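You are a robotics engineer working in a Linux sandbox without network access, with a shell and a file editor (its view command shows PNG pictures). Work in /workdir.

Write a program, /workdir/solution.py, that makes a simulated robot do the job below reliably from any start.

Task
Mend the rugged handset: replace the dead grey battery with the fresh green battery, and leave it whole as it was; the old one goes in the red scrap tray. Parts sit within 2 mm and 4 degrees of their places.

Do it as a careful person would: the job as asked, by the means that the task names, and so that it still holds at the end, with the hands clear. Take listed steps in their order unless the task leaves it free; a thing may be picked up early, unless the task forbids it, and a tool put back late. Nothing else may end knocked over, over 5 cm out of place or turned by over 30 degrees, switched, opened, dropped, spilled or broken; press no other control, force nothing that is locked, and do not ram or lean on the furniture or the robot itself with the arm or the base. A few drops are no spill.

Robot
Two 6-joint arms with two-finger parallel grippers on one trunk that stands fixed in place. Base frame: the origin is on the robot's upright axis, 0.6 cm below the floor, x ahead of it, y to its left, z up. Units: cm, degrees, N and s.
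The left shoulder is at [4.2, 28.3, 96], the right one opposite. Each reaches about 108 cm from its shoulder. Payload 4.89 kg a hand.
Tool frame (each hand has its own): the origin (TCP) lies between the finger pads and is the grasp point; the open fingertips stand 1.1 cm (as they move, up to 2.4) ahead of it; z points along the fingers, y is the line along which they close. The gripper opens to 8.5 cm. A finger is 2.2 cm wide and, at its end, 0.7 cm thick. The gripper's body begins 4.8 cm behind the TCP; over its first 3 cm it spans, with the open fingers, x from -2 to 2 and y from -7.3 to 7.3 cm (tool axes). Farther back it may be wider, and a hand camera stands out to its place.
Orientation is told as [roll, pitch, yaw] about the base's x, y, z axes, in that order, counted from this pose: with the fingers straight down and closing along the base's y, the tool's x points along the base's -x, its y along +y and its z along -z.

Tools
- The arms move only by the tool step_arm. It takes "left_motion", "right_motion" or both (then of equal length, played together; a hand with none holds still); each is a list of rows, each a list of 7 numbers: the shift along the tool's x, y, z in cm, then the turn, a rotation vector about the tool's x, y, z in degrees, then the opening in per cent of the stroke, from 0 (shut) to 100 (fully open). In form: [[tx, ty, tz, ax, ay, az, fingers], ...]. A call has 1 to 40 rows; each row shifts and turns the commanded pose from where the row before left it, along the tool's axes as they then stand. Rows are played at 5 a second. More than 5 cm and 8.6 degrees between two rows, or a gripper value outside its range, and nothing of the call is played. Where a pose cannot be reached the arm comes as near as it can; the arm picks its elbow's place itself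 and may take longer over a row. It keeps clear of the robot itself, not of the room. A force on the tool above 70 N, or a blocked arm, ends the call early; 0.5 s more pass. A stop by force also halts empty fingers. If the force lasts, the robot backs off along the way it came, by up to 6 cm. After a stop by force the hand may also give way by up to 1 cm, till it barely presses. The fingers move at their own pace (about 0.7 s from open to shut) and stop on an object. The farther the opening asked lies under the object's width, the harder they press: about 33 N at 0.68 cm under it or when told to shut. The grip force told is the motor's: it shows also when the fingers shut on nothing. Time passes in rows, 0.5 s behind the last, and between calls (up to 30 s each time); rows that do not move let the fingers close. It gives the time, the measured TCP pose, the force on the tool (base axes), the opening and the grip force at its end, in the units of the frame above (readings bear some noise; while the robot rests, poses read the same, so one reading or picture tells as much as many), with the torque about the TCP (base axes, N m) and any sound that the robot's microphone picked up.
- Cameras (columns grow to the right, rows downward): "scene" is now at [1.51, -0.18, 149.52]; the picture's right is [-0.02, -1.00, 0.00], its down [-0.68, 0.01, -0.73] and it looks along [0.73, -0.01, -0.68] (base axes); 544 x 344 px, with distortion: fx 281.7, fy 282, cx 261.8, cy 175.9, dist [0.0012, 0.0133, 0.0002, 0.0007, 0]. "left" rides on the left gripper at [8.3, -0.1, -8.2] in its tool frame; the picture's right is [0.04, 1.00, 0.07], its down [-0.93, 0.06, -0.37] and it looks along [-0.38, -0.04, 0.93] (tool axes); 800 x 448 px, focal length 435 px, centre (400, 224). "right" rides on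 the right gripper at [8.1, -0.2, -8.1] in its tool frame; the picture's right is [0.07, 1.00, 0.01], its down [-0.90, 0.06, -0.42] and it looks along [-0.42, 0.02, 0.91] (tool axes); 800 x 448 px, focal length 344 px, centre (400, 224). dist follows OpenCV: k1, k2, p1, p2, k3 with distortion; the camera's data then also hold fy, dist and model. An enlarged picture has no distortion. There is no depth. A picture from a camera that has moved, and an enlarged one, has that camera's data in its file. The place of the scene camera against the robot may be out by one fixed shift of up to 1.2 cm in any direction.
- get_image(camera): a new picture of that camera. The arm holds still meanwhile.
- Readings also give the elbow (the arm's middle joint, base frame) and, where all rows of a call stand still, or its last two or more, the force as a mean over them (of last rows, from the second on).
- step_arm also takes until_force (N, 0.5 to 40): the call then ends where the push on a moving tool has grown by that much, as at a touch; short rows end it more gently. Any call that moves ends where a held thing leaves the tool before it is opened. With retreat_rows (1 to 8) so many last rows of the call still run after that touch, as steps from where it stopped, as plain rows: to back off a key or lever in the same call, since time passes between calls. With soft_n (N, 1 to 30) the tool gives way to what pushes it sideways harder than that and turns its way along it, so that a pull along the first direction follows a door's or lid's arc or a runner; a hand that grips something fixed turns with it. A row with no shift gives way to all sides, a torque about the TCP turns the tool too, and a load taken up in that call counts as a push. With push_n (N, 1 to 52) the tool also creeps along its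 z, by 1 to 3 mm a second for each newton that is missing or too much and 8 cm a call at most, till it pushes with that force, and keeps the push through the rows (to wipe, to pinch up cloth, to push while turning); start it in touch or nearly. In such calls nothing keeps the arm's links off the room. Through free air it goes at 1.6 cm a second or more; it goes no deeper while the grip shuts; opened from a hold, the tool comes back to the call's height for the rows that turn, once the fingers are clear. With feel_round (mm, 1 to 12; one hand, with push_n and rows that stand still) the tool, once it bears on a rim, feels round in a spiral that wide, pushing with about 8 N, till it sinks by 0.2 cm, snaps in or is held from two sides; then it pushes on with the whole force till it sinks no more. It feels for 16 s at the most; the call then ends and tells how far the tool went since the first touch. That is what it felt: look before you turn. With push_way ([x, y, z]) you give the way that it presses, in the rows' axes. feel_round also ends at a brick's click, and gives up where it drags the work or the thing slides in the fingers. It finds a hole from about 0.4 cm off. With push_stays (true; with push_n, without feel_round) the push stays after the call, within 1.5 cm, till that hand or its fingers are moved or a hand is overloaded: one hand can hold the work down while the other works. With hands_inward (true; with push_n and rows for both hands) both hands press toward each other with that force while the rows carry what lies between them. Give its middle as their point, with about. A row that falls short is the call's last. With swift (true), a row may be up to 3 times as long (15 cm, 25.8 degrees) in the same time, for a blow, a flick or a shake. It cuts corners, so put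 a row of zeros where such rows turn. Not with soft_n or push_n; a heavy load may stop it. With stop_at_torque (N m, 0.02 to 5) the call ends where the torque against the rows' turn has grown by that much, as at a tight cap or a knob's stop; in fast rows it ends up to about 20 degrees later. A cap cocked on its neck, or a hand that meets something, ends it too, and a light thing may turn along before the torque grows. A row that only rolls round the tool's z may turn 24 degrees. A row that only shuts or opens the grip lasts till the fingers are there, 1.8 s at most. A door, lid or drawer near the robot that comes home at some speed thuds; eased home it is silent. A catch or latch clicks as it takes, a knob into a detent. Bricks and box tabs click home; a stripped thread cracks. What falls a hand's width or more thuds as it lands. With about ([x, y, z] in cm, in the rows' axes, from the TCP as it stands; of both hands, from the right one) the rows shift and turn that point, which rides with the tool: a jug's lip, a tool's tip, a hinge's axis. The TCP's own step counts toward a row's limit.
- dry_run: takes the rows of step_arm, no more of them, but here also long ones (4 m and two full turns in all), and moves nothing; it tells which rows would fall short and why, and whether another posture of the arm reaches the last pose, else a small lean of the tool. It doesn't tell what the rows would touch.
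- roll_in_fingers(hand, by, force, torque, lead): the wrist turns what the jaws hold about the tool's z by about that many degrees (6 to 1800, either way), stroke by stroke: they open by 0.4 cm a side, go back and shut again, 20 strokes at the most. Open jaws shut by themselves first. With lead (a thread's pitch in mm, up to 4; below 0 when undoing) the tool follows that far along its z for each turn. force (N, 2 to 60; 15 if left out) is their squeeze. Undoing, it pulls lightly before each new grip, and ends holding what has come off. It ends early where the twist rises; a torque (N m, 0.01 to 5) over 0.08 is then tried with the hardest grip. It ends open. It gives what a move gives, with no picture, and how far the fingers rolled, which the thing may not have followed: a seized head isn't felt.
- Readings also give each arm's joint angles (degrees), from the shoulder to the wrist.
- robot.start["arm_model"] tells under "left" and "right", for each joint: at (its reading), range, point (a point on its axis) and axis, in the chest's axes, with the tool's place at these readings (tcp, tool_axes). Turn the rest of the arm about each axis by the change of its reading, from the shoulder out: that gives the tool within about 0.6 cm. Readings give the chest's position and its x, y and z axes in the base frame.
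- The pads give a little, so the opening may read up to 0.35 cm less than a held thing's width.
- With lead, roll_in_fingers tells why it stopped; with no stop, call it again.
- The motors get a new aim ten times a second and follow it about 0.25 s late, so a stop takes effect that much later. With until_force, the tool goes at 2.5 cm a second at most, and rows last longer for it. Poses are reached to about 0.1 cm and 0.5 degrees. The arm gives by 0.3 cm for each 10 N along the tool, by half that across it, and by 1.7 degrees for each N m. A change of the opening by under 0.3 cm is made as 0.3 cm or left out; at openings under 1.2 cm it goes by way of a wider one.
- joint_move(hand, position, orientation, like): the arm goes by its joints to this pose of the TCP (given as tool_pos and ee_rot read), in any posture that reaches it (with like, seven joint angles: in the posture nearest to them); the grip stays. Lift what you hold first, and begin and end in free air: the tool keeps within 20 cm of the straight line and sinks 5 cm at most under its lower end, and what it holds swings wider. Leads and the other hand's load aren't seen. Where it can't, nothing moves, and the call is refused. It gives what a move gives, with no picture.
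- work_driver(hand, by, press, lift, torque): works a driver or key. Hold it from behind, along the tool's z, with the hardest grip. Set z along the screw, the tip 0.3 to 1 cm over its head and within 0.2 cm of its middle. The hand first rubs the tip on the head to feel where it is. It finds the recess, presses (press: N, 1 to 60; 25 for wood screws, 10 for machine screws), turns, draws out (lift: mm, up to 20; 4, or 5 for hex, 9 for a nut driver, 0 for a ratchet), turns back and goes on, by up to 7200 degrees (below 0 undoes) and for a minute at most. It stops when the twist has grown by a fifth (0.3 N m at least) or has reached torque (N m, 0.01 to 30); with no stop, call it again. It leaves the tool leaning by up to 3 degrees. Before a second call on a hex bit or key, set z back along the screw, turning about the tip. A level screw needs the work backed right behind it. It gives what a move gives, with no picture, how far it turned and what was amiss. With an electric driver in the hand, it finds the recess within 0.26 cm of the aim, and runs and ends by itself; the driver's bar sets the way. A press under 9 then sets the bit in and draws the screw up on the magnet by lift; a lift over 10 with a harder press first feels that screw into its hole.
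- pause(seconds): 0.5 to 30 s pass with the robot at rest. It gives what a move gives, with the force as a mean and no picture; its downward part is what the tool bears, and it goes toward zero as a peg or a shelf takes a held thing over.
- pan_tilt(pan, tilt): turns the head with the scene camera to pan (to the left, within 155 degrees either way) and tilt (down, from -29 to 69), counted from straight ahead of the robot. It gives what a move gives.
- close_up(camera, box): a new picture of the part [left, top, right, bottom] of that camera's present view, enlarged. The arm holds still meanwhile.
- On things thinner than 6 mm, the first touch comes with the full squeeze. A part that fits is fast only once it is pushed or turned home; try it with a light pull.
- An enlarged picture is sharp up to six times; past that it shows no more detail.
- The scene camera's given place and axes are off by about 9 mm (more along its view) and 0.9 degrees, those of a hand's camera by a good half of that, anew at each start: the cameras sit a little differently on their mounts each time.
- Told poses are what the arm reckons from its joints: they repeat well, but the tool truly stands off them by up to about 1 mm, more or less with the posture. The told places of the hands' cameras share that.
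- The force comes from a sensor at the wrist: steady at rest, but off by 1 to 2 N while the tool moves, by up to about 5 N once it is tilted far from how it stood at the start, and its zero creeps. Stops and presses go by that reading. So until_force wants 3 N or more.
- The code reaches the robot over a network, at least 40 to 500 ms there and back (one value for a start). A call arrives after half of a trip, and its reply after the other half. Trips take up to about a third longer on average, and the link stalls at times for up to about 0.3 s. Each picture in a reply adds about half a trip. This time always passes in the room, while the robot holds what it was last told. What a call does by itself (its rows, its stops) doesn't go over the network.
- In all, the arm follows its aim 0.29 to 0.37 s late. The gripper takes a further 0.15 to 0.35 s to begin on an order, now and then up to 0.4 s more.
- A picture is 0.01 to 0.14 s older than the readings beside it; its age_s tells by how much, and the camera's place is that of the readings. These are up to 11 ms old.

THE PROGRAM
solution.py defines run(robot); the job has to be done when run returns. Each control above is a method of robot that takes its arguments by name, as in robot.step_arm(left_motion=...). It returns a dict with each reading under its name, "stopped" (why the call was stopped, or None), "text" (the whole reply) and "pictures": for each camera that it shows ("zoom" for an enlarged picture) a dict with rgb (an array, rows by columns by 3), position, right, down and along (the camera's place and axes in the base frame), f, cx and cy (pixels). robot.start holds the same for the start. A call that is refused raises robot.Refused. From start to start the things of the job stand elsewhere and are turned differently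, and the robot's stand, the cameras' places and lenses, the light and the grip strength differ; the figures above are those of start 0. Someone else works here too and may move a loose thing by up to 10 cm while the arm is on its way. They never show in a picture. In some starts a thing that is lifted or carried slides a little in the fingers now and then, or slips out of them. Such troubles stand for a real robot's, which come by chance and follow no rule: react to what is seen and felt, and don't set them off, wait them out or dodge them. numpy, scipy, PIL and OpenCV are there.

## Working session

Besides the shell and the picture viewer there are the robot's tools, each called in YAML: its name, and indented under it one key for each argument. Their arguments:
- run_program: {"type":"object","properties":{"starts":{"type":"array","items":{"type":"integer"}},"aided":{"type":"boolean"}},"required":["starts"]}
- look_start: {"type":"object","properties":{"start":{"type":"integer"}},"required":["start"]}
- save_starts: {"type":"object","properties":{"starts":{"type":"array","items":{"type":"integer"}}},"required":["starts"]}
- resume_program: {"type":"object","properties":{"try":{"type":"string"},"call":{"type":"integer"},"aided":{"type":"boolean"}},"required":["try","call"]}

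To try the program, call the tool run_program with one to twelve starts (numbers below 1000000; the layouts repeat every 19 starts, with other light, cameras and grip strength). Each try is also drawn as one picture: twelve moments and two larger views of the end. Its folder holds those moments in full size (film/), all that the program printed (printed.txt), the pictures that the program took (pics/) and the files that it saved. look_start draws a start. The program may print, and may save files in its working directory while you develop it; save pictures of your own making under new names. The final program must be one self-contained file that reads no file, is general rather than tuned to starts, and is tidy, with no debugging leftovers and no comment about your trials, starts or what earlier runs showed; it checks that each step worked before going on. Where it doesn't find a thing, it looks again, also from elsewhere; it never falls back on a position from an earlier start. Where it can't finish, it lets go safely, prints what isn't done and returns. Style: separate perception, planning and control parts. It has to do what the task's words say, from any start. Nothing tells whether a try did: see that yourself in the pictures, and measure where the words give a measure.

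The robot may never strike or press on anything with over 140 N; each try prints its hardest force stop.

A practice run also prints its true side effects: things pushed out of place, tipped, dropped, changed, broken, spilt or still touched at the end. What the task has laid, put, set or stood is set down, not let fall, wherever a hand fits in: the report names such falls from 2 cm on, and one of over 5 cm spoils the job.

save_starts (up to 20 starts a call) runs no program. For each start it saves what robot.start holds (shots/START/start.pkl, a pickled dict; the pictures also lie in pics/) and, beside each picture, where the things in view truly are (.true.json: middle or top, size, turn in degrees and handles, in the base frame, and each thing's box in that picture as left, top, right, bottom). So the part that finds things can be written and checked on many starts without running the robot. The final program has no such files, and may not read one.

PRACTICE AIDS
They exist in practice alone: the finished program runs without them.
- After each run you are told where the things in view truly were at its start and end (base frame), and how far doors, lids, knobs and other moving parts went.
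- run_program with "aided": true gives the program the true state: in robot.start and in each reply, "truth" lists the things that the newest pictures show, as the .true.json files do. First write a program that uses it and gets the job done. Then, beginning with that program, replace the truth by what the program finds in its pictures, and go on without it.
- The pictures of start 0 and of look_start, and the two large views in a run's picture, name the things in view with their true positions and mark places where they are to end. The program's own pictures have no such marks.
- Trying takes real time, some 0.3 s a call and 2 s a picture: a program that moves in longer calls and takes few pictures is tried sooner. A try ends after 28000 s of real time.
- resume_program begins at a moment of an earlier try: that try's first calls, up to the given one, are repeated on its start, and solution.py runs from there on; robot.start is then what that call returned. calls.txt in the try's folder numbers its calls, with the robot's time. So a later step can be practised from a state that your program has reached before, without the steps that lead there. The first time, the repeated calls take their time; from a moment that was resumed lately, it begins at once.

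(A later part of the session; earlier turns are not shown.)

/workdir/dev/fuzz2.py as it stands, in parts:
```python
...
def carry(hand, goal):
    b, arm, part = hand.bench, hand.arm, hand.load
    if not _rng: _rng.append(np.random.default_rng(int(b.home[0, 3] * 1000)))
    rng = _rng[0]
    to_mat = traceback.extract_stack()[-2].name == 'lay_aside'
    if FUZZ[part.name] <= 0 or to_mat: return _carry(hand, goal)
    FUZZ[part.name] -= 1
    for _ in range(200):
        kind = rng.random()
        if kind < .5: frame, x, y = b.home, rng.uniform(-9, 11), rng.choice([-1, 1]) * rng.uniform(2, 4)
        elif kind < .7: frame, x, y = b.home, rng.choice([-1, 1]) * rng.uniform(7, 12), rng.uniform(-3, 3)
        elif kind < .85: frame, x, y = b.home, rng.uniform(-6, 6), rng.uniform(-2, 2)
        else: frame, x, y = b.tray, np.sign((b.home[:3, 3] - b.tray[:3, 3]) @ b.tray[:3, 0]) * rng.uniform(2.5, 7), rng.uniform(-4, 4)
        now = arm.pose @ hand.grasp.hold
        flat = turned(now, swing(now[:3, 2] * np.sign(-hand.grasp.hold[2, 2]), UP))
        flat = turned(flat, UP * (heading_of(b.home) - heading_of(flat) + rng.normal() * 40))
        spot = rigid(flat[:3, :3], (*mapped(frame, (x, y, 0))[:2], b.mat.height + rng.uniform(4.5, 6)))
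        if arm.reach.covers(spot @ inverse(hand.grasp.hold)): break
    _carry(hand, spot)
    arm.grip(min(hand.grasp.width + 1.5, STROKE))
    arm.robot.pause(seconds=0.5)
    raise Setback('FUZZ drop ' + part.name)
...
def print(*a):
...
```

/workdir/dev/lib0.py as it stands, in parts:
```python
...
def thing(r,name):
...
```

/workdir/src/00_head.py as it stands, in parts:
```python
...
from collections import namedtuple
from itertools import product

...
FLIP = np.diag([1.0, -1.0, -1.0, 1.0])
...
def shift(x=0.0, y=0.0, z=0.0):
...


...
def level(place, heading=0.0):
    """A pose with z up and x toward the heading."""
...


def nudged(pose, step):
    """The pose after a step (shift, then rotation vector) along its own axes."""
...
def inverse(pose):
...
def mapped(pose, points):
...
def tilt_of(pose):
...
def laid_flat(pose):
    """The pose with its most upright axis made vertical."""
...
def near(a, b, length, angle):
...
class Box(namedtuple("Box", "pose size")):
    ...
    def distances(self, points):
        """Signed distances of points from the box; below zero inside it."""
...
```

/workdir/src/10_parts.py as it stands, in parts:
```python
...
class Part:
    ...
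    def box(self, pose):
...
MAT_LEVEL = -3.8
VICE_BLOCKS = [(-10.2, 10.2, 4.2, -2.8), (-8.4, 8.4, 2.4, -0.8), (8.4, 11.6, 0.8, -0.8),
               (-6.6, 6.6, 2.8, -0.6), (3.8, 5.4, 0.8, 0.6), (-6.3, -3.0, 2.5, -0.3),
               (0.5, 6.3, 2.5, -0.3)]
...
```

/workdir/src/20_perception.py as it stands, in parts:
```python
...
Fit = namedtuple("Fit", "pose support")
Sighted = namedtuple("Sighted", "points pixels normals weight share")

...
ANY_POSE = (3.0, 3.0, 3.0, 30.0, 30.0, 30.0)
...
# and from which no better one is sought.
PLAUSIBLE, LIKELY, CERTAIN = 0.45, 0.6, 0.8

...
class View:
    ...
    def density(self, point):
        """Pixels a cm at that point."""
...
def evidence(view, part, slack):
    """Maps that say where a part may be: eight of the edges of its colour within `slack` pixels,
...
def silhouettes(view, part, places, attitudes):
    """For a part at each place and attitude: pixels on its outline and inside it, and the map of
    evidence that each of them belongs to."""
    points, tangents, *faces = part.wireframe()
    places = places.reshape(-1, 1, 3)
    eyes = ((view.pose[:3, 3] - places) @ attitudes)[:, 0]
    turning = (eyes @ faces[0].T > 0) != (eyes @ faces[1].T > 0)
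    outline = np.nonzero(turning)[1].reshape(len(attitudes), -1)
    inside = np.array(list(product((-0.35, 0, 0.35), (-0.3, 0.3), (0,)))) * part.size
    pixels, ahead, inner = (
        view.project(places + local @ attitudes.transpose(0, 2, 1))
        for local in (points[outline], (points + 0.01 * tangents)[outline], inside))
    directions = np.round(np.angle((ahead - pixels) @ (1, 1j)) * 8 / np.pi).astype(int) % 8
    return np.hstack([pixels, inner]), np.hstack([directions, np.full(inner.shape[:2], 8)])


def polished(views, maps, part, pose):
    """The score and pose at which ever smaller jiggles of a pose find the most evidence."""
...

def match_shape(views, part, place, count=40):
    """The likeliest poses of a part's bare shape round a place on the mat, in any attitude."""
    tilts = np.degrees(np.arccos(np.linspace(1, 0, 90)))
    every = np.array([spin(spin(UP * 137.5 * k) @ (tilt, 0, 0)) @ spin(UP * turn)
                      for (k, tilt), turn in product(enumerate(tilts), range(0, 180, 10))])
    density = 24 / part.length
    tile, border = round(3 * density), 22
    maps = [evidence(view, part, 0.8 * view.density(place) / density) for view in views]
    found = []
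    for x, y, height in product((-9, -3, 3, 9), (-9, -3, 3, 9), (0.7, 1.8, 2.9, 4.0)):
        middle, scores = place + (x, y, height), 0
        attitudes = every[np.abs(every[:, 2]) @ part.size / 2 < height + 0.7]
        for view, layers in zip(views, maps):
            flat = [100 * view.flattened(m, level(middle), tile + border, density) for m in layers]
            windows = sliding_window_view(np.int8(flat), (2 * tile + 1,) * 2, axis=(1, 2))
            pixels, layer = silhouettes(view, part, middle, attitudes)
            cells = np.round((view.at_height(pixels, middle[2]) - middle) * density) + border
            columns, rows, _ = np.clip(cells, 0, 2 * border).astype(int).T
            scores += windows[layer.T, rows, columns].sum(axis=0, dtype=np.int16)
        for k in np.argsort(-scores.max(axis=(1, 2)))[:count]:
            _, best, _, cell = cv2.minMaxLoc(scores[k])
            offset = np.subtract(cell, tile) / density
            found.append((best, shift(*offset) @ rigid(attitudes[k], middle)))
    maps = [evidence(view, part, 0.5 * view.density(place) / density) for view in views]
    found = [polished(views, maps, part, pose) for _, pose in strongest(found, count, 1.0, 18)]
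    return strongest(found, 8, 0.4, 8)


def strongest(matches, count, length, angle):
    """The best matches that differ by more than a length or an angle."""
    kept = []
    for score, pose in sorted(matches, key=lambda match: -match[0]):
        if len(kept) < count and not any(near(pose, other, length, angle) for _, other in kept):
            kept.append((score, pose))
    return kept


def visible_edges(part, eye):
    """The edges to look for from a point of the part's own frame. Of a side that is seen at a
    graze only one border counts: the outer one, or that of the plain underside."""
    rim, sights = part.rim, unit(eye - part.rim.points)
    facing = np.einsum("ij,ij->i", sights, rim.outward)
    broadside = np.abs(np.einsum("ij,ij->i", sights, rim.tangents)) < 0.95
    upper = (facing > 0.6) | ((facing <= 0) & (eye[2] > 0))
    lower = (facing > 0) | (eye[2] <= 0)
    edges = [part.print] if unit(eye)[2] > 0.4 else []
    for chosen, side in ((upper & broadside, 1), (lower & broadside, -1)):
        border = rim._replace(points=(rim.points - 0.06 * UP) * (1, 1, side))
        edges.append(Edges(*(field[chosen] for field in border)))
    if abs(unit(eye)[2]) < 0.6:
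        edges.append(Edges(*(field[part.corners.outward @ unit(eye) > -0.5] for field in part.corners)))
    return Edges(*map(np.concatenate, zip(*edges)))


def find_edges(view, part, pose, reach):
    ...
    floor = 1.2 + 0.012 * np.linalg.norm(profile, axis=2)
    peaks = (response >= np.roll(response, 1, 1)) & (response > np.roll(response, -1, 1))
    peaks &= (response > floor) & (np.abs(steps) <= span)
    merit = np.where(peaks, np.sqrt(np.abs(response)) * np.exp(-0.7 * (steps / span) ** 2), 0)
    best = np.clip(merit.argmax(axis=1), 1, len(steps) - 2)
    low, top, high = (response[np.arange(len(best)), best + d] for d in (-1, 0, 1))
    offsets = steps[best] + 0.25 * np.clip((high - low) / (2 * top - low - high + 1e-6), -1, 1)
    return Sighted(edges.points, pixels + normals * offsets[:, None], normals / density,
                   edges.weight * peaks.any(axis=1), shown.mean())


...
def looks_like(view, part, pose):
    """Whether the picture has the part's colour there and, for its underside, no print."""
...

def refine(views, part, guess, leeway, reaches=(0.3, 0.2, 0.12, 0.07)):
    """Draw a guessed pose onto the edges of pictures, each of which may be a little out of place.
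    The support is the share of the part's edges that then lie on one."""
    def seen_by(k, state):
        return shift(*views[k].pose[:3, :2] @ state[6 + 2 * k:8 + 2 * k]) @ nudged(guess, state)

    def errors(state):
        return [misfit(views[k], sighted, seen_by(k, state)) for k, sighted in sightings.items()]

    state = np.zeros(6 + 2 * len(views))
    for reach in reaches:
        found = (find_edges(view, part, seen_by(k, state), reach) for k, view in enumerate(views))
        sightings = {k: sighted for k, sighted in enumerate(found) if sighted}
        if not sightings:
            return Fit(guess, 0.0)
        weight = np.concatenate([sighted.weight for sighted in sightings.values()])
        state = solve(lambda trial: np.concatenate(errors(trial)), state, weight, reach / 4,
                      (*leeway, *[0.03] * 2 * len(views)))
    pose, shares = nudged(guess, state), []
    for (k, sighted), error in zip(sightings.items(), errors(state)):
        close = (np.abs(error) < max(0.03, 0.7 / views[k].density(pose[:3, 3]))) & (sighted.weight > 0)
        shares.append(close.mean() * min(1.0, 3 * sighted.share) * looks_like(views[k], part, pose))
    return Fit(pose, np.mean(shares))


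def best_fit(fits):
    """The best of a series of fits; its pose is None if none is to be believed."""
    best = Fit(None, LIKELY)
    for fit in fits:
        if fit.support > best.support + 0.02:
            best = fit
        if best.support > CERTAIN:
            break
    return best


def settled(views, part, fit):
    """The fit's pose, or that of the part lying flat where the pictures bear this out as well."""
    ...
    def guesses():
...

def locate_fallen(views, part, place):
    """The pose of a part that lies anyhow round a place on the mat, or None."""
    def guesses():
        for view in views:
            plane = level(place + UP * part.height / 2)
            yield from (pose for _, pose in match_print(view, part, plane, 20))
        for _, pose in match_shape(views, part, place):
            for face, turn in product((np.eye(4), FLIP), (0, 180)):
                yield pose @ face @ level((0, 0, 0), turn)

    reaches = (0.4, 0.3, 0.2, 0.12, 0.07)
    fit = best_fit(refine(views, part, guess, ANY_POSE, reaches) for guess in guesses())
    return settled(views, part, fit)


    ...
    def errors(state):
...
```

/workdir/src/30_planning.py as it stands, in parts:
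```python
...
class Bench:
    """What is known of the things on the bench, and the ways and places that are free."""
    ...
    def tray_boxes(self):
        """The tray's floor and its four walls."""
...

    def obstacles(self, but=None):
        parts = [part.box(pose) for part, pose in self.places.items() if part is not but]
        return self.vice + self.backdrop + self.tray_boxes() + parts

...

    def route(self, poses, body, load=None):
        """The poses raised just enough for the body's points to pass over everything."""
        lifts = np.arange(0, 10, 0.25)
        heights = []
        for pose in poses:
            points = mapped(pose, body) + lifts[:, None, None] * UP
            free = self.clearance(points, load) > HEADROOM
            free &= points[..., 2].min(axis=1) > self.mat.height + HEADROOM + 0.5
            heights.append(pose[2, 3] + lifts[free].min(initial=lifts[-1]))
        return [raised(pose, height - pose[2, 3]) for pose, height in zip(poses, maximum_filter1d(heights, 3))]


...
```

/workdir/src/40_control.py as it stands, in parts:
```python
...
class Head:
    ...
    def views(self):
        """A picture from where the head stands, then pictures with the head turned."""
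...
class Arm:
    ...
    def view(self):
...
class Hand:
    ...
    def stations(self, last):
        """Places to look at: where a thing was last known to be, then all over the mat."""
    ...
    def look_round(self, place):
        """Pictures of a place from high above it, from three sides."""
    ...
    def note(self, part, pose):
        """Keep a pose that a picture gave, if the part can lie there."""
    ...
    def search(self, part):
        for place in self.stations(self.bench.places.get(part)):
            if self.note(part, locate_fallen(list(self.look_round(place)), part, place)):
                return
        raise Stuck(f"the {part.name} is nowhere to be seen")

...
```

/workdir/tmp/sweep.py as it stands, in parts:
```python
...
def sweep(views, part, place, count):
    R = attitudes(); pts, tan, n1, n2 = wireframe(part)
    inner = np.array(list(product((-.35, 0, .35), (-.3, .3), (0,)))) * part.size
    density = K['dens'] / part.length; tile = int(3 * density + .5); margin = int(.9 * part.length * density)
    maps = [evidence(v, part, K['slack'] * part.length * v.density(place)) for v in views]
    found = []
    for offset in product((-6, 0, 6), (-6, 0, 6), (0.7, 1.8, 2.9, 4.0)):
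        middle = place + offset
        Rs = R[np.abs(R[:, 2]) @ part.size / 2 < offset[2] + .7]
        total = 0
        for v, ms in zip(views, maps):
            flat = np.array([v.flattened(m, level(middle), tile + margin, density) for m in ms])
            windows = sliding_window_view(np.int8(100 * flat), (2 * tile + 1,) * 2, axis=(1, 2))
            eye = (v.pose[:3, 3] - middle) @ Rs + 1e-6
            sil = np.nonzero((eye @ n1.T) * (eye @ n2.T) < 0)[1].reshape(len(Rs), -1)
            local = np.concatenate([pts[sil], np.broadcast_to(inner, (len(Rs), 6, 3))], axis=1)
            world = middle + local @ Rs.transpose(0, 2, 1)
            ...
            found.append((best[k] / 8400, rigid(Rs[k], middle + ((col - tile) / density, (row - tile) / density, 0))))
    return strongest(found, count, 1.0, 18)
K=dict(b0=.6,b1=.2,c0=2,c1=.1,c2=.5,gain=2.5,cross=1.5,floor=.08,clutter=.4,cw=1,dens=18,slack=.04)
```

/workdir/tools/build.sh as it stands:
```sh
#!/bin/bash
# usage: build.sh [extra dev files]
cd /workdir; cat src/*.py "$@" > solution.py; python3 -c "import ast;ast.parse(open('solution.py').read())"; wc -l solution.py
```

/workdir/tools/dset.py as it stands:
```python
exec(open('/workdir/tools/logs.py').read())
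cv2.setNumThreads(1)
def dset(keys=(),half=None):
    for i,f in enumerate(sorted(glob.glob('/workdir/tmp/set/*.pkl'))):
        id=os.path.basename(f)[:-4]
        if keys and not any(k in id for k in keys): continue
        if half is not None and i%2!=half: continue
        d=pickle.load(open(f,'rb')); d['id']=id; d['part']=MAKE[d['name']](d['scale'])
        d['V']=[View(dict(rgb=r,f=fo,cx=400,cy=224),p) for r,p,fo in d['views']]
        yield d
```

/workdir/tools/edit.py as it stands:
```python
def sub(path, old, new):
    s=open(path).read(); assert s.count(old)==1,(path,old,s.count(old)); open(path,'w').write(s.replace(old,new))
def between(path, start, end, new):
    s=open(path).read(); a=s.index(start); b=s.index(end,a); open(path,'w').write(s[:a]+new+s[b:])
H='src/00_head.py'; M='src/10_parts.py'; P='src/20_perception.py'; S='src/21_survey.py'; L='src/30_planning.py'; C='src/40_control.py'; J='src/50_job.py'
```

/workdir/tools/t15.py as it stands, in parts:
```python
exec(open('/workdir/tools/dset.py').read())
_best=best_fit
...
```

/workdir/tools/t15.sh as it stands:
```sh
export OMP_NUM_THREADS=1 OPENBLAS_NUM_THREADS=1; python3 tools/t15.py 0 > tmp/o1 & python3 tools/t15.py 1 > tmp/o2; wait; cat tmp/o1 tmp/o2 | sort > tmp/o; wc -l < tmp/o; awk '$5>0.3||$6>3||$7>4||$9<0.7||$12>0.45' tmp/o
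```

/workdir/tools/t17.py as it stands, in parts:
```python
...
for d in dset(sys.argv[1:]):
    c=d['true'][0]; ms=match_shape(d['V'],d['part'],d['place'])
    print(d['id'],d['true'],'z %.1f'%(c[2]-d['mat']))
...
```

View /workdir/tmp/a.png

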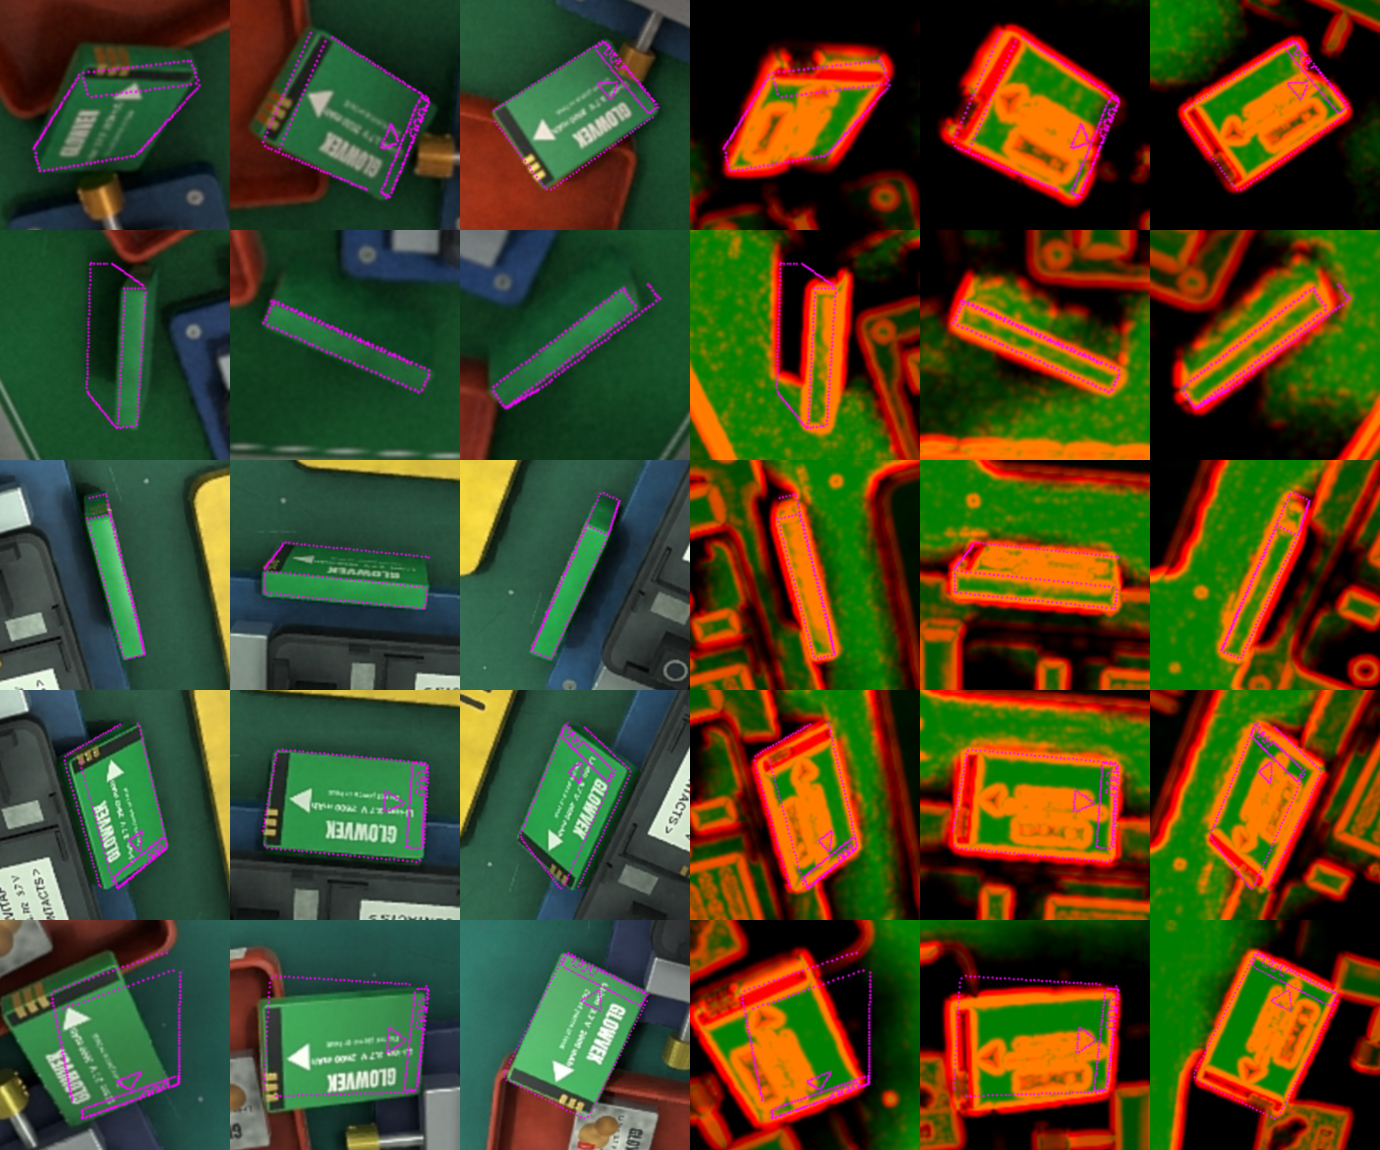

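```bash
cd /workdir && python3 - <<'EOF'
exec(open('tools/edit.py').read())
sub(P,'''    turning = (eyes @ faces[0].T > 0) != (eyes @ faces[1].T > 0)
    outline = np.nonzero(turning)[1]''','''    visible = (eyes @ faces[0].T > 0) | (eyes @ faces[1].T > 0)
    outline = np.nonzero(visible)[1]''')
EOF
bash tools/t15.sh; cp src/20_perception.py tmp/with_polish.py; python3 - <<'EOF'
exec(open('tools/edit.py').read())
sub(P,'''    maps = [evidence(view, part, 0.5 * view.density(place) / density) for view in views]
    found = [polished(views, maps, part, pose) for _, pose in strongest(found, count, 1.0, 18)]
    return strongest(found, 8, 0.4, 8)
''','''    return strongest(found, count, 1.0, 18)
''')
sub(P,'count=40','count=14')
sub(P,'reaches = (0.4, 0.3,','reaches = (0.5, 0.4, 0.3,')
EOF
bash tools/t15.sh
```

```text
130
016_20_6 f 17 6.4s 9.00 99 99 sup 0.52 n35 wrong 0.35
016_24_0 d 26 5.4s 0.04 0 0 sup 0.87 n29 wrong 0.57
016_24_11 f 25 5.5s 9.00 99 99 sup 0.57 n35 wrong 0.57
016_32_0 d 0 6.7s 0.13 0 0 sup 0.73 n35 wrong 0.54
016_32_2 d 39 6.1s 9.00 99 99 sup 0.62 n35 wrong 0.62
017_21_59 d 14.0 6.4s 0.10 1 1 sup 0.78 n35 wrong 0.58
017_21_77 d 14.0 6.0s 0.06 0 1 sup 0.79 n35 wrong 0.60
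017_21_98 d 33.0 6.2s 0.06 0 1 sup 0.76 n35 wrong 0.55
017_25_144 f 28.0 6.7s 0.11 0 1 sup 0.77 n35 wrong 0.53
017_25_257 f 90.0 6.4s 1.22 29 1 sup 0.69 n35 wrong 0.46
018_25_220 f 100.0 6.4s 0.14 0 1 sup 0.70 n35 wrong 0.47
018_25_59 d 26.0 7.1s 0.11 0 0 sup 0.77 n35 wrong 0.57
018_25_95 d 0.0 7.0s 0.11 0 0 sup 0.71 n35 wrong 0.56
019_31_226 c 22.0 4.9s 0.03 0 0 sup 0.83 n5 wrong 0.55
019_31_270 c 50.0 6.1s 0.14 0 0 sup 0.72 n35 wrong 0.61
021_38_80 d 53.0 8.0s 0.13 1 180 sup 0.68 n35 wrong 0.64
021_41_121 f 40.0 7.5s 0.05 1 0 sup 0.77 n35 wrong 0.49
021_42_125 f 0.0 7.2s 0.07 0 1 sup 0.68 n35 wrong 0.00
021_42_165 f 12.0 7.8s 0.05 0 1 sup 0.78 n35 wrong 0.46
021_45_121 f 90.0 7.9s 0.14 0 0 sup 0.67 n35 wrong 0.03
021_50_59 d 30.0 7.6s 0.10 1 0 sup 0.78 n35 wrong 0.62
021_54_122 f 90.0 7.9s 9.00 99 99 sup 0.60 n35 wrong 0.28
021_56_121 f 14.0 7.4s 9.00 99 99 sup 0.50 n35 wrong 0.35
Still running in the background as job /tmp/bash_jobs.1000/c55fd81863b0 (pid 5734).
```

```bash
cd /workdir && tail -n +25 /tmp/bash_jobs.1000/c55fd81863b0/stdout; python3 tools/t16.py 016_32_2 017_21_77 018_25_59 021_38_80 021_50_59 016_24_0.
```

```text
130
016_20_4 d 29 7.2s 0.09 0 1 sup 0.83 n45 wrong 0.63
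016_20_6 f 17 7.5s 9.00 99 99 sup 0.48 n59 wrong 0.48
016_24_3 d 28 6.5s 0.06 0 0 sup 0.89 n45 wrong 0.51
016_26_2 f 0 7.9s 0.07 0 0 sup 0.77 n59 wrong 0.47
016_32_2 d 39 7.9s 9.00 99 99 sup 0.50 n59 wrong 0.50
017_21_59 d 14.0 7.8s 0.10 1 1 sup 0.78 n59 wrong 0.56
017_21_77 d 14.0 7.3s 0.06 0 1 sup 0.80 n59 wrong 0.59
017_21_98 d 33.0 7.8s 0.06 0 1 sup 0.76 n59 wrong 0.55
017_25_144 f 28.0 7.3s 0.11 0 0 sup 0.77 n59 wrong 0.59
017_25_257 f 90.0 7.4s 1.22 29 1 sup 0.69 n59 wrong 0.53
018_25_220 f 100.0 7.3s 9.00 99 99 sup 0.47 n59 wrong 0.47
018_25_59 d 26.0 6.9s 0.11 0 0 sup 0.77 n59 wrong 0.59
018_25_95 d 0.0 7.2s 0.11 0 0 sup 0.71 n59 wrong 0.56
019_31_226 c 22.0 3.2s 0.03 0 0 sup 0.83 n5 wrong 0.55
021_38_59 d 0.0 8.4s 0.07 0 1 sup 0.73 n59 wrong 0.46
021_38_80 d 53.0 8.3s 0.13 1 180 sup 0.69 n59 wrong 0.57
021_42_125 f 0.0 8.4s 0.07 0 1 sup 0.69 n59 wrong 0.57
021_45_121 f 90.0 7.8s 0.14 0 0 sup 0.67 n59 wrong 0.44
021_45_80 d 0.0 8.1s 0.15 0 0 sup 0.71 n59 wrong 0.52
021_50_59 d 30.0 7.8s 9.00 99 99 sup 0.58 n59 wrong 0.58
021_54_122 f 90.0 8.0s 9.00 99 99 sup 0.62 n59 wrong 0.62
021_56_121 f 14.0 7.5s 9.00 99 99 sup 0.35 n59 wrong 0.34
016_32_2 wrong [ 7.46 11.46  0.18] t64 0.50 right t64 0.50
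017_21_77 wrong [-7.48 12.62 -1.7 ] t115 0.59 right t14 0.80
018_25_59 wrong [-3.89 12.4  -1.13] t120 0.59 right t26 0.77
021_38_80 wrong [-3.08  3.17 -1.09] t102 0.62 right t52 0.69
021_50_59 wrong [-1.24 12.54 -1.77] t120 0.58 right t39 0.32
```

View /workdir/tmp/a.png

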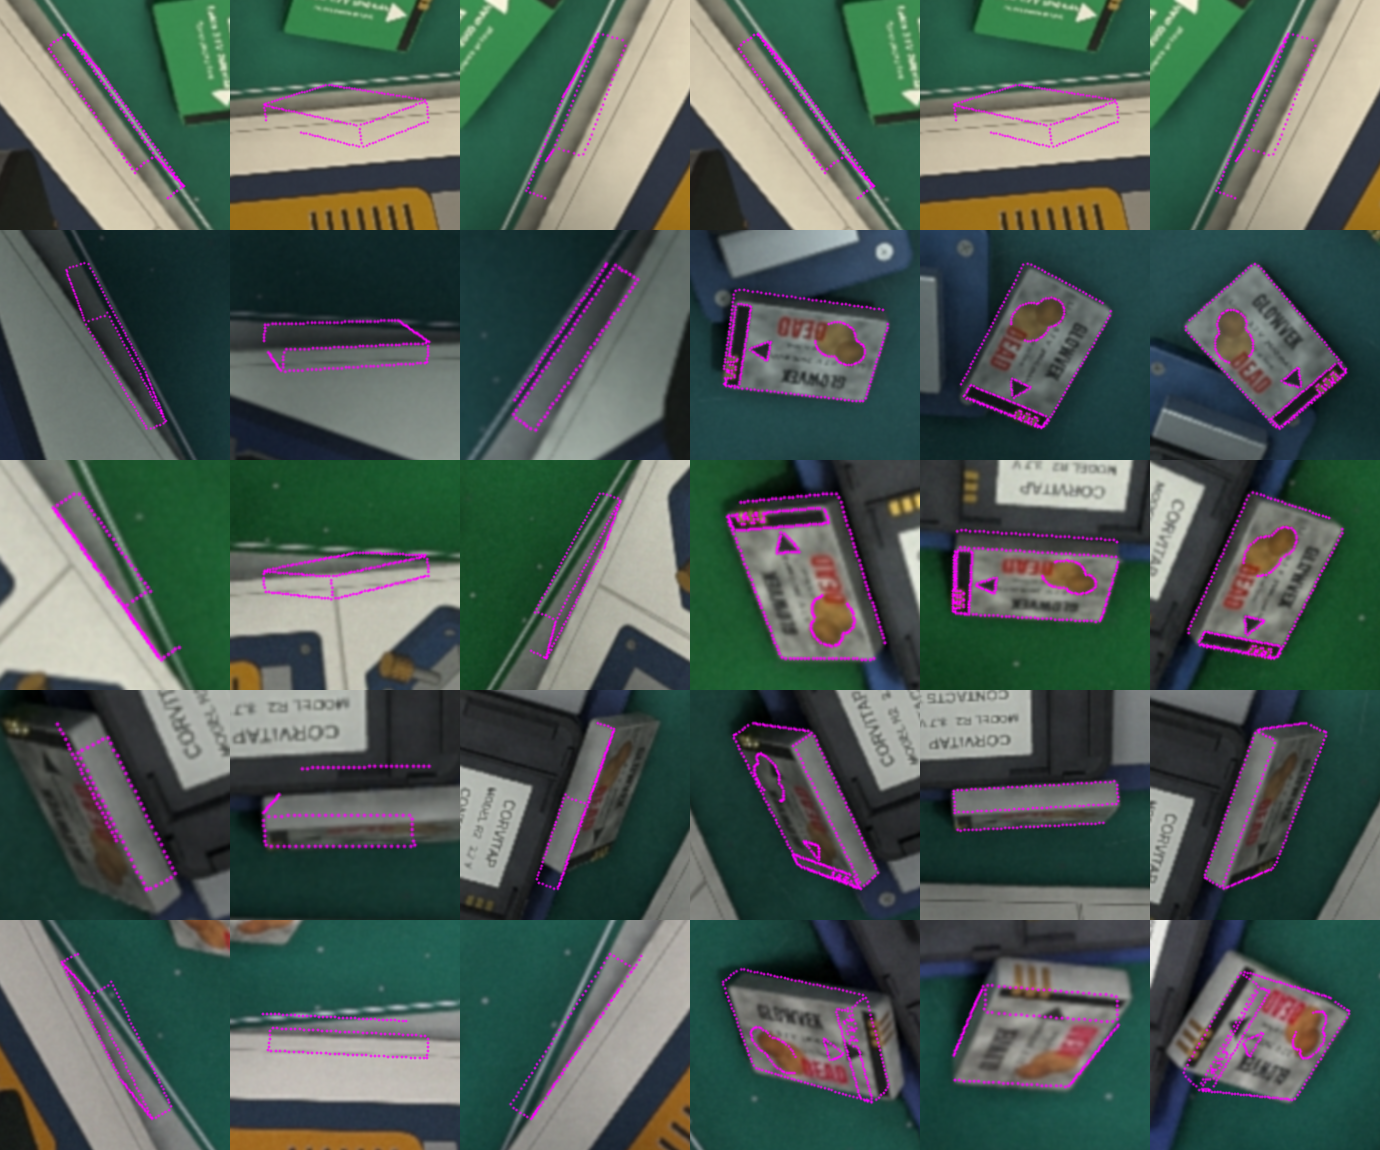

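```bash
cd /workdir && cp tmp/with_polish.py src/20_perception.py && python3 - <<'EOF'
exec(open('tools/edit.py').read())
sub(P,'reaches = (0.4, 0.3,','reaches = (0.55, 0.4, 0.3,')
sub(P,'def match_shape(views, part, place, count=40):','def match_shape(views, part, place, possible):')
sub(P,'(axis=(1, 2)))[:count]:','(axis=(1, 2)))[:20]:')
sub(P,'''    found = [polished(views, maps, part, pose) for _, pose in strongest(found, count, 1.0, 18)]
    return strongest(found, 8, 0.4, 8)
''','''    rough = strongest(found, 30, 1.0, 18, possible)
    return strongest([polished(views, maps, part, pose) for _, pose in rough], 8, 0.4, 8, possible)
''')
between(P,'def strongest(','def visible_edges(','''def strongest(matches, count, length, angle, possible=lambda pose: True):
    """The best of the possible matches that differ by more than a length or an angle."""
    kept = []
    for score, pose in sorted(matches, key=lambda match: -match[0]):
        if len(kept) == count:
            break
        if not any(near(pose, other, length, angle) for _, other in kept) and possible(pose):
            kept.append((score, pose))
    return kept


''')
sub(P,'def locate_fallen(views, part, place):','def locate_fallen(views, part, place, possible):')
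sub(P,'match_shape(views, part, place):','match_shape(views, part, place, possible):')
sub(P,'''    fit = best_fit(refine(views, part, guess, ANY_POSE, reaches) for guess in guesses())
    return settled(views, part, fit)''','''    fits = (refine(views, part, guess, ANY_POSE, reaches) for guess in guesses())
    return settled(views, part, best_fit(fit for fit in fits if possible(fit.pose)))''')
sub(C,'''        for place in self.stations(self.bench.places.get(part)):
            if self.note(part, locate_fallen(list(self.look_round(place)), part, place)):
''','''        possible = partial(self.bench.bears, part)
        for place in self.stations(self.bench.places.get(part)):
            if self.note(part, locate_fallen(list(self.look_round(place)), part, place, possible)):
''')
sub(H,'from itertools','from functools import partial\nfrom itertools')
between(L,'    def obstacles(self','    def route(self','''    def things(self, but=None):
        parts = [part.box(pose) for part, pose in self.places.items() if part is not but]
        return self.vice + self.tray_boxes() + parts

    def clearance(self, points, but=None):
        """The least distance of each set of points from all that stands on the bench."""
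        boxes = self.things(but) + self.backdrop
        return np.min([box.distances(points).min(axis=-1) for box in boxes], axis=0)

    def bears(self, part, pose, slack=0.7):
        """Whether a part could rest so: squarely on the mat, or propped by another thing."""
        points = part.box(pose).points()
        height = points[:, 2].min() - self.mat.height
        gap = min(box.distances(points).min() for box in self.things(part))
        square = height < slack and near(pose, laid_flat(pose), 1, 12)
        return min(height, gap) > -slack and (square or gap < slack)

''')
s=open('tools/dset.py').read()
s=s.replace("        yield d","""        b=Bench.__new__(Bench); home,scale=d['home'],d['scale']; b.places={}; b.mat=namedtuple('M','height')(d['mat'])
        b.vice=[Box(home @ shift(scale * (x0 + x1) / 2, 0, scale * (top + MAT_LEVEL) / 2), scale * np.array([x1 - x0, 2 * half, top - MAT_LEVEL])) for x0, x1, half, top in VICE_BLOCKS]
        run='/workdir/runs/%s_start%s/debug.txt'%tuple(id.split('_')[:2]); m=re.search(r'TRUE red scrap tray \\[(.*)\\] (\\S+)',open(run).read())
        b.tray=level(list(map(float,m.group(1).split(','))),float(m.group(2)))
        d['ok']=partial(b.bears,d['part']); d['bench']=b
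        yield d""")
open('tools/dset.py','w').write(s)
EOF
sed -i "s/d\['part'\],d\['place'\])/d['part'],d['place'],d['ok'])/" tools/t1[567].py; bash tools/t15.sh
```

```text
130
016_20_6 f 17 8.2s 9.00 99 99 sup 0.48 n18 wrong 0.37
016_20_7 f 157 7.5s 9.00 99 99 sup 0.45 n20 wrong 0.45
016_24_6 f 21 7.4s 0.07 1 0 sup 0.76 n29 wrong 0.46
016_26_2 f 0 7.8s 0.07 0 0 sup 0.77 n31 wrong 0.61
016_32_10 f 0 7.7s 0.10 0 0 sup 0.79 n32 wrong 0.52
017_23_121 f 22.0 7.5s 0.04 1 0 sup 0.77 n30 wrong 0.48
017_25_257 f 90.0 7.6s 1.22 29 1 sup 0.69 n31 wrong 0.37
018_25_59 d 26.0 7.6s 0.11 0 0 sup 0.77 n30 wrong 0.55
018_28_180 f 0.0 7.8s 0.08 0 1 sup 0.78 n31 wrong 0.53
019_30_244 c 180.0 5.5s 9.00 99 99 sup 0.17 n33 wrong 0.17
019_33_156 c 36.0 5.3s 0.08 0 0 sup 0.78 n32 wrong 0.47
021_38_80 d 53.0 6.6s 0.13 1 180 sup 0.68 n33 wrong 0.65
021_42_125 f 0.0 6.7s 0.07 0 1 sup 0.68 n27 wrong 0.33
021_42_165 f 12.0 6.9s 0.05 0 1 sup 0.77 n31 wrong 0.53
021_42_80 d 180.0 5.6s 9.00 99 99 sup 0.24 n4 wrong 0.24
021_45_121 f 90.0 7.0s 0.15 0 0 sup 0.69 n28 wrong 0.53
021_54_122 f 90.0 7.2s 9.00 99 99 sup 0.60 n33 wrong 0.48
021_56_121 f 14.0 6.8s 9.00 99 99 sup 0.50 n34 wrong 0.35
```

```bash
cd /workdir && python3 - <<'EOF'
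import sys; sys.argv=['x']
exec(open('/workdir/tools/t15.py').read().split('half=')[0])
for d in dset(['016_20_7','019_30_244','021_42_80','016_26_2','017_25_257']):
    c,yaw,tilt=d['true']; print(d['id'],d['true'],'home',mapped(inverse(d['home']),c),'tray',mapped(inverse(d['bench'].tray),c),'h %.1f'%(c[2]-d['mat']),'off',(c-d['place'])[:2], d['ok'](level(c,yaw)))
    locate_fallen(d['V'],d['part'],d['place'],d['ok'])
    last=None
    for f in sorted(seen,key=lambda f:-f.support)[:14]:
        s='   %s t%.0f %.2f'%(np.round(f.pose[:3,3]-c,1),tilt_of(f.pose),f.support)
        if last is None or abs(last-f.support)>.015: print(s)
        last=f.support
EOF
```

```text
016_20_7 ([50.9, 0.4, 75.2], -77.0, 157) home [ 7.65 -7.17 -2.5 ] tray [-8.9  -8.49 -0.1 ] h 1.2 off [-4.55 -1.65] False
   [-0.5  5.9 -0.1] t167 0.45
   [-0.4  5.8  1.2] t153 0.39
   [ 1.2 -0.7  0.2] t15 0.29
   [-0.4  5.9  0.2] t15 0.25
   [ 1.1 -0.6  0. ] t19 0.23
   [ 0.   1.8 -0.2] t11 0.14
   [ 1.3 -0.7  0.1] t175 0.12
016_26_2 ([36.4, -17.6, 75.2], -97.0, 0) home [10.23 -8.37 -3.33] tray [-9.67 -2.6  -0.8 ] h 0.5 off [-4.87 -2.01] True
   [-0.  0. -0.] t0 0.77
   [ 2.  10.4  0.3] t179 0.61
   [ 2.  10.5  0.2] t11 0.29
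   [1.2 0.8 0.4] t5 0.22
   [1.2 0.8 0.3] t5 0.19
   [-0.  0. -0.] t180 0.00
017_25_257 ([70.9, -7.3, 75.2], -108.0, 90.0) home [ 9.48  5.59 -1.79] tray [-7.76  7.93  0.8 ] h 2.1 off [ 3.73 -1.61] True
   [ 1.1 -0.4 -0.1] t119 0.69
   [ 0.2 -0.2  0. ] t84 0.60
019_30_244 ([66.9, -4.5, 75.5], -135.0, 180.0) home [ 4.71 10.47 -3.39] tray [-13.81  10.56  -0.7 ] h 0.6 off [ 5.68 -4.83] True
   [ 11.3 -11.9   0.8] t3 0.17
   [-16.   -0.3   3.6] t23 0.14
   [-15.5  -1.    2.6] t8 0.07
   [-17.1   0.8   1.5] t16 0.00
021_42_80 ([32.1, 5.2, 76.3], -156.0, 180.0) home [ -0.27 -10.36  -2.17] tray [-20.97  -9.79   0.4 ] h 1.6 off [-6.89  1.19] False
   [ 0.3 -1.2  1.2] t87 0.24
   [ 0.4 -1.1  1.1] t94 0.21
   [ 0.6 -0.3 -1.2] t5 0.18
```

```bash
cd /workdir && python3 - <<'EOF'
exec(open('tools/edit.py').read())
sub(P,'"points pixels normals weight share"','"points pixels normals weight lengthwise share"')
sub(P,'edges.weight * peaks.any(axis=1), shown.mean())','edges.weight * peaks.any(axis=1), np.abs(edges.tangents[:, 0]) > 0.7, shown.mean())')
between(P,'    pose, shares = nudged(guess, state), []','def best_fit(','''    pose = nudged(guess, state)
    return Fit(pose, np.mean([support(views[k], part, pose, sighted, error)
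                              for (k, sighted), error in zip(sightings.items(), errors(state))]))


''')
sub(P,'''def refine(views''','''def support(view, part, pose, sighted, errors):
    """The share of the part's edges that lie on one in the picture. Lengthwise and crosswise
    edges count apart, so that a mere stripe earns little."""
    close = (np.abs(errors) < max(0.03, 0.7 / view.density(pose[:3, 3]))) & (sighted.weight > 0)
    shares = [close[kind].sum() / max(kind.sum(), 1)
              for kind in (sighted.lengthwise, ~sighted.lengthwise)]
    return (min(close.mean(), min(shares) + 0.3) * min(1.0, 3 * sighted.share)
            * looks_like(view, part, pose))


def refine(views''')
sub(P,'''    """Draw a guessed pose onto the edges of pictures, each of which may be a little out of place.
    The support is the share of the part's edges that then lie on one."""''','''    """Draw a guessed pose onto the edges of pictures, each of which may be a little out of place."""''')
EOF
python3 tools/t17.py 019_30_244 021_54_122
```

```text
019_30_244 ([66.9, -4.5, 75.5], -135.0, 180.0) z 0.6
   1.26 [-16.98   0.65   1.63] t14 h133
   1.21 [-15.35  -1.17   2.04] t2 h134
   1.15 [-15.32  -1.22   2.51] t17 h133
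021_54_122 ([47.2, 15.0, 74.9], -80.0, 90.0) z 1.8
   2.22 [ 0.   -0.02  0.06] t90 h101
   2.21 [ 0.05 -0.01  0.04] t90 h101
   1.93 [0.07 0.24 0.43] t86 h102
```

View /workdir/tmp/a.png

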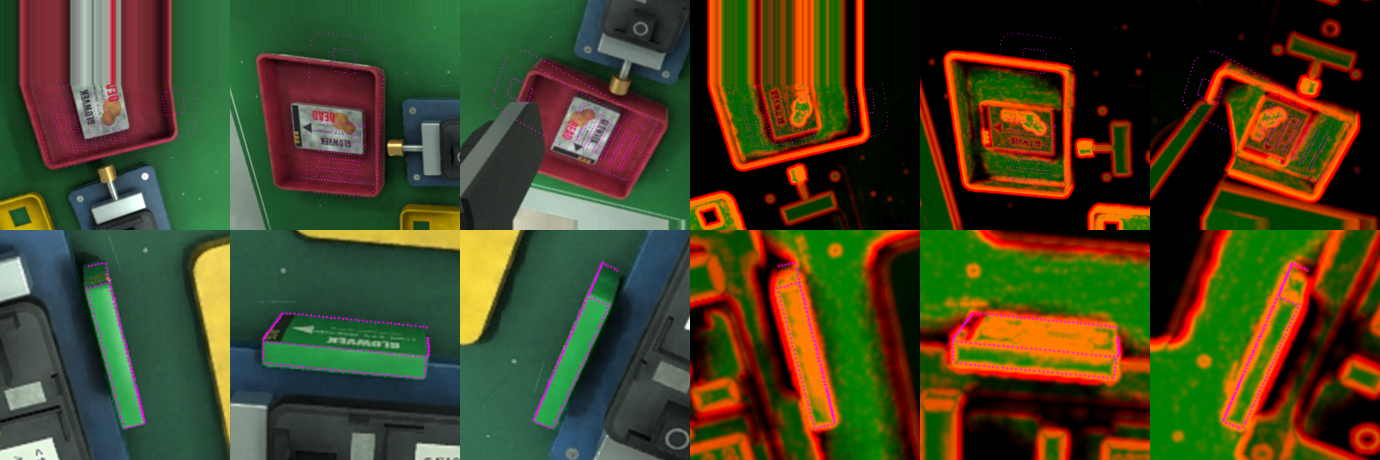

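```bash
cd /workdir && python3 - <<'EOF'
import sys; sys.argv=['x']
exec(open('/workdir/tools/t15.py').read().split('half=')[0])
for d in dset(['019_30_244']):
    c,yaw,tilt=d['true']; T=level(c,yaw)@FLIP
    maps=[evidence(v,d['part'],.5*v.density(d['place'])*13.2/24) for v in d['V']]
    s,p=polished(d['V'],maps,d['part'],T); print(s,p[:3,3]-c,tilt_of(p),d['ok'](p))
    f=refine(d['V'],d['part'],T,ANY_POSE); print(f.support,f.pose[:3,3]-c)
    for s,p in match_shape(d['V'],d['part'],d['place'],lambda p:True)[:4]: print(s,p[:3,3]-c,tilt_of(p),d['ok'](p))
    st=strongest
    def strongest(m,count,*a):
        if count==30:
            for s,p in sorted(m,key=lambda x:-x[0])[:8]: print('rough',s,p[:3,3]-c,tilt_of(p),d['ok'](p))
        return st(m,count,*a)
    match_shape(d['V'],d['part'],d['place'],lambda p:True)
EOF
```

```text
2.3168454 [-0.06 -0.07 -0.02] 168.70025939856336 False
0.7444444444444445 [-0.02 -0.07  0.07]
2.3123813 [-0.03 -0.15  0.01] 9.192828871769667 False
2.2934015 [ 0.16 -0.41 -0.67] 8.02683498498527 False
2.252241 [-0.18  0.11  0.3 ] 13.185367627186267 False
2.250668 [-0.1  -0.05  0.18] 0.6908928570705284 True
rough 7749.0 [0.22 0.08 0.08] 0.0 True
rough 7730.0 [0.22 0.08 0.08] 0.0 True
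rough 7686.0 [-0.36  0.08  1.18] 12.169543342998141 False
rough 7613.0 [-0.36  0.08  1.18] 8.59706301292446 True
rough 7450.0 [-0.36  0.08  1.18] 14.918693524220833 False
rough 7396.0 [-0.36  0.08  1.18] 0.0 False
rough 7388.0 [0.42 0.08 0.08] 0.0 True
rough 7285.0 [-0.36  0.08  1.18] 0.0 False
```

```bash
cd /workdir && python3 - <<'EOF'
exec(open('tools/edit.py').read())
sub(P,'for _, pose in rough], 8, 0.4, 8, possible)','for _, pose in rough], 10, 0.4, 8)')
EOF
bash tools/t15.sh
```

```text
130
016_20_6 f 17 7.8s 9.00 99 99 sup 0.48 n21 wrong 0.37
016_20_7 f 157 7.6s 0.41 13 0 sup 0.69 n18 wrong 0.42
016_24_6 f 21 7.5s 0.07 1 0 sup 0.76 n32 wrong 0.46
017_23_121 f 22.0 6.3s 0.04 1 0 sup 0.77 n26 wrong 0.48
017_25_257 f 90.0 6.5s 1.22 29 1 sup 0.67 n35 wrong 0.41
021_38_80 d 53.0 6.5s 0.13 1 180 sup 0.68 n30 wrong 0.65
021_42_125 f 0.0 6.3s 0.07 0 1 sup 0.68 n31 wrong 0.00
021_42_80 d 180.0 6.5s 9.00 99 99 sup 0.18 n1 wrong 0.00
021_45_121 f 90.0 6.4s 0.15 0 0 sup 0.69 n25 wrong 0.39
021_54_122 f 90.0 6.6s 9.00 99 99 sup 0.60 n37 wrong 0.48
021_56_121 f 14.0 5.9s 9.00 99 99 sup 0.51 n41 wrong 0.35
```

```bash
cd /workdir && sed -i 's/0.45, 0.6, 0.8/0.45, 0.56, 0.8/' src/20_perception.py && sed -i 's/elif kind < .85: frame/elif kind < .85 or part is b.fresh: frame/' dev/fuzz2.py && tools/build.sh dev/trace.py dev/fuzz2.py
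```

```text
1663 solution.py
```

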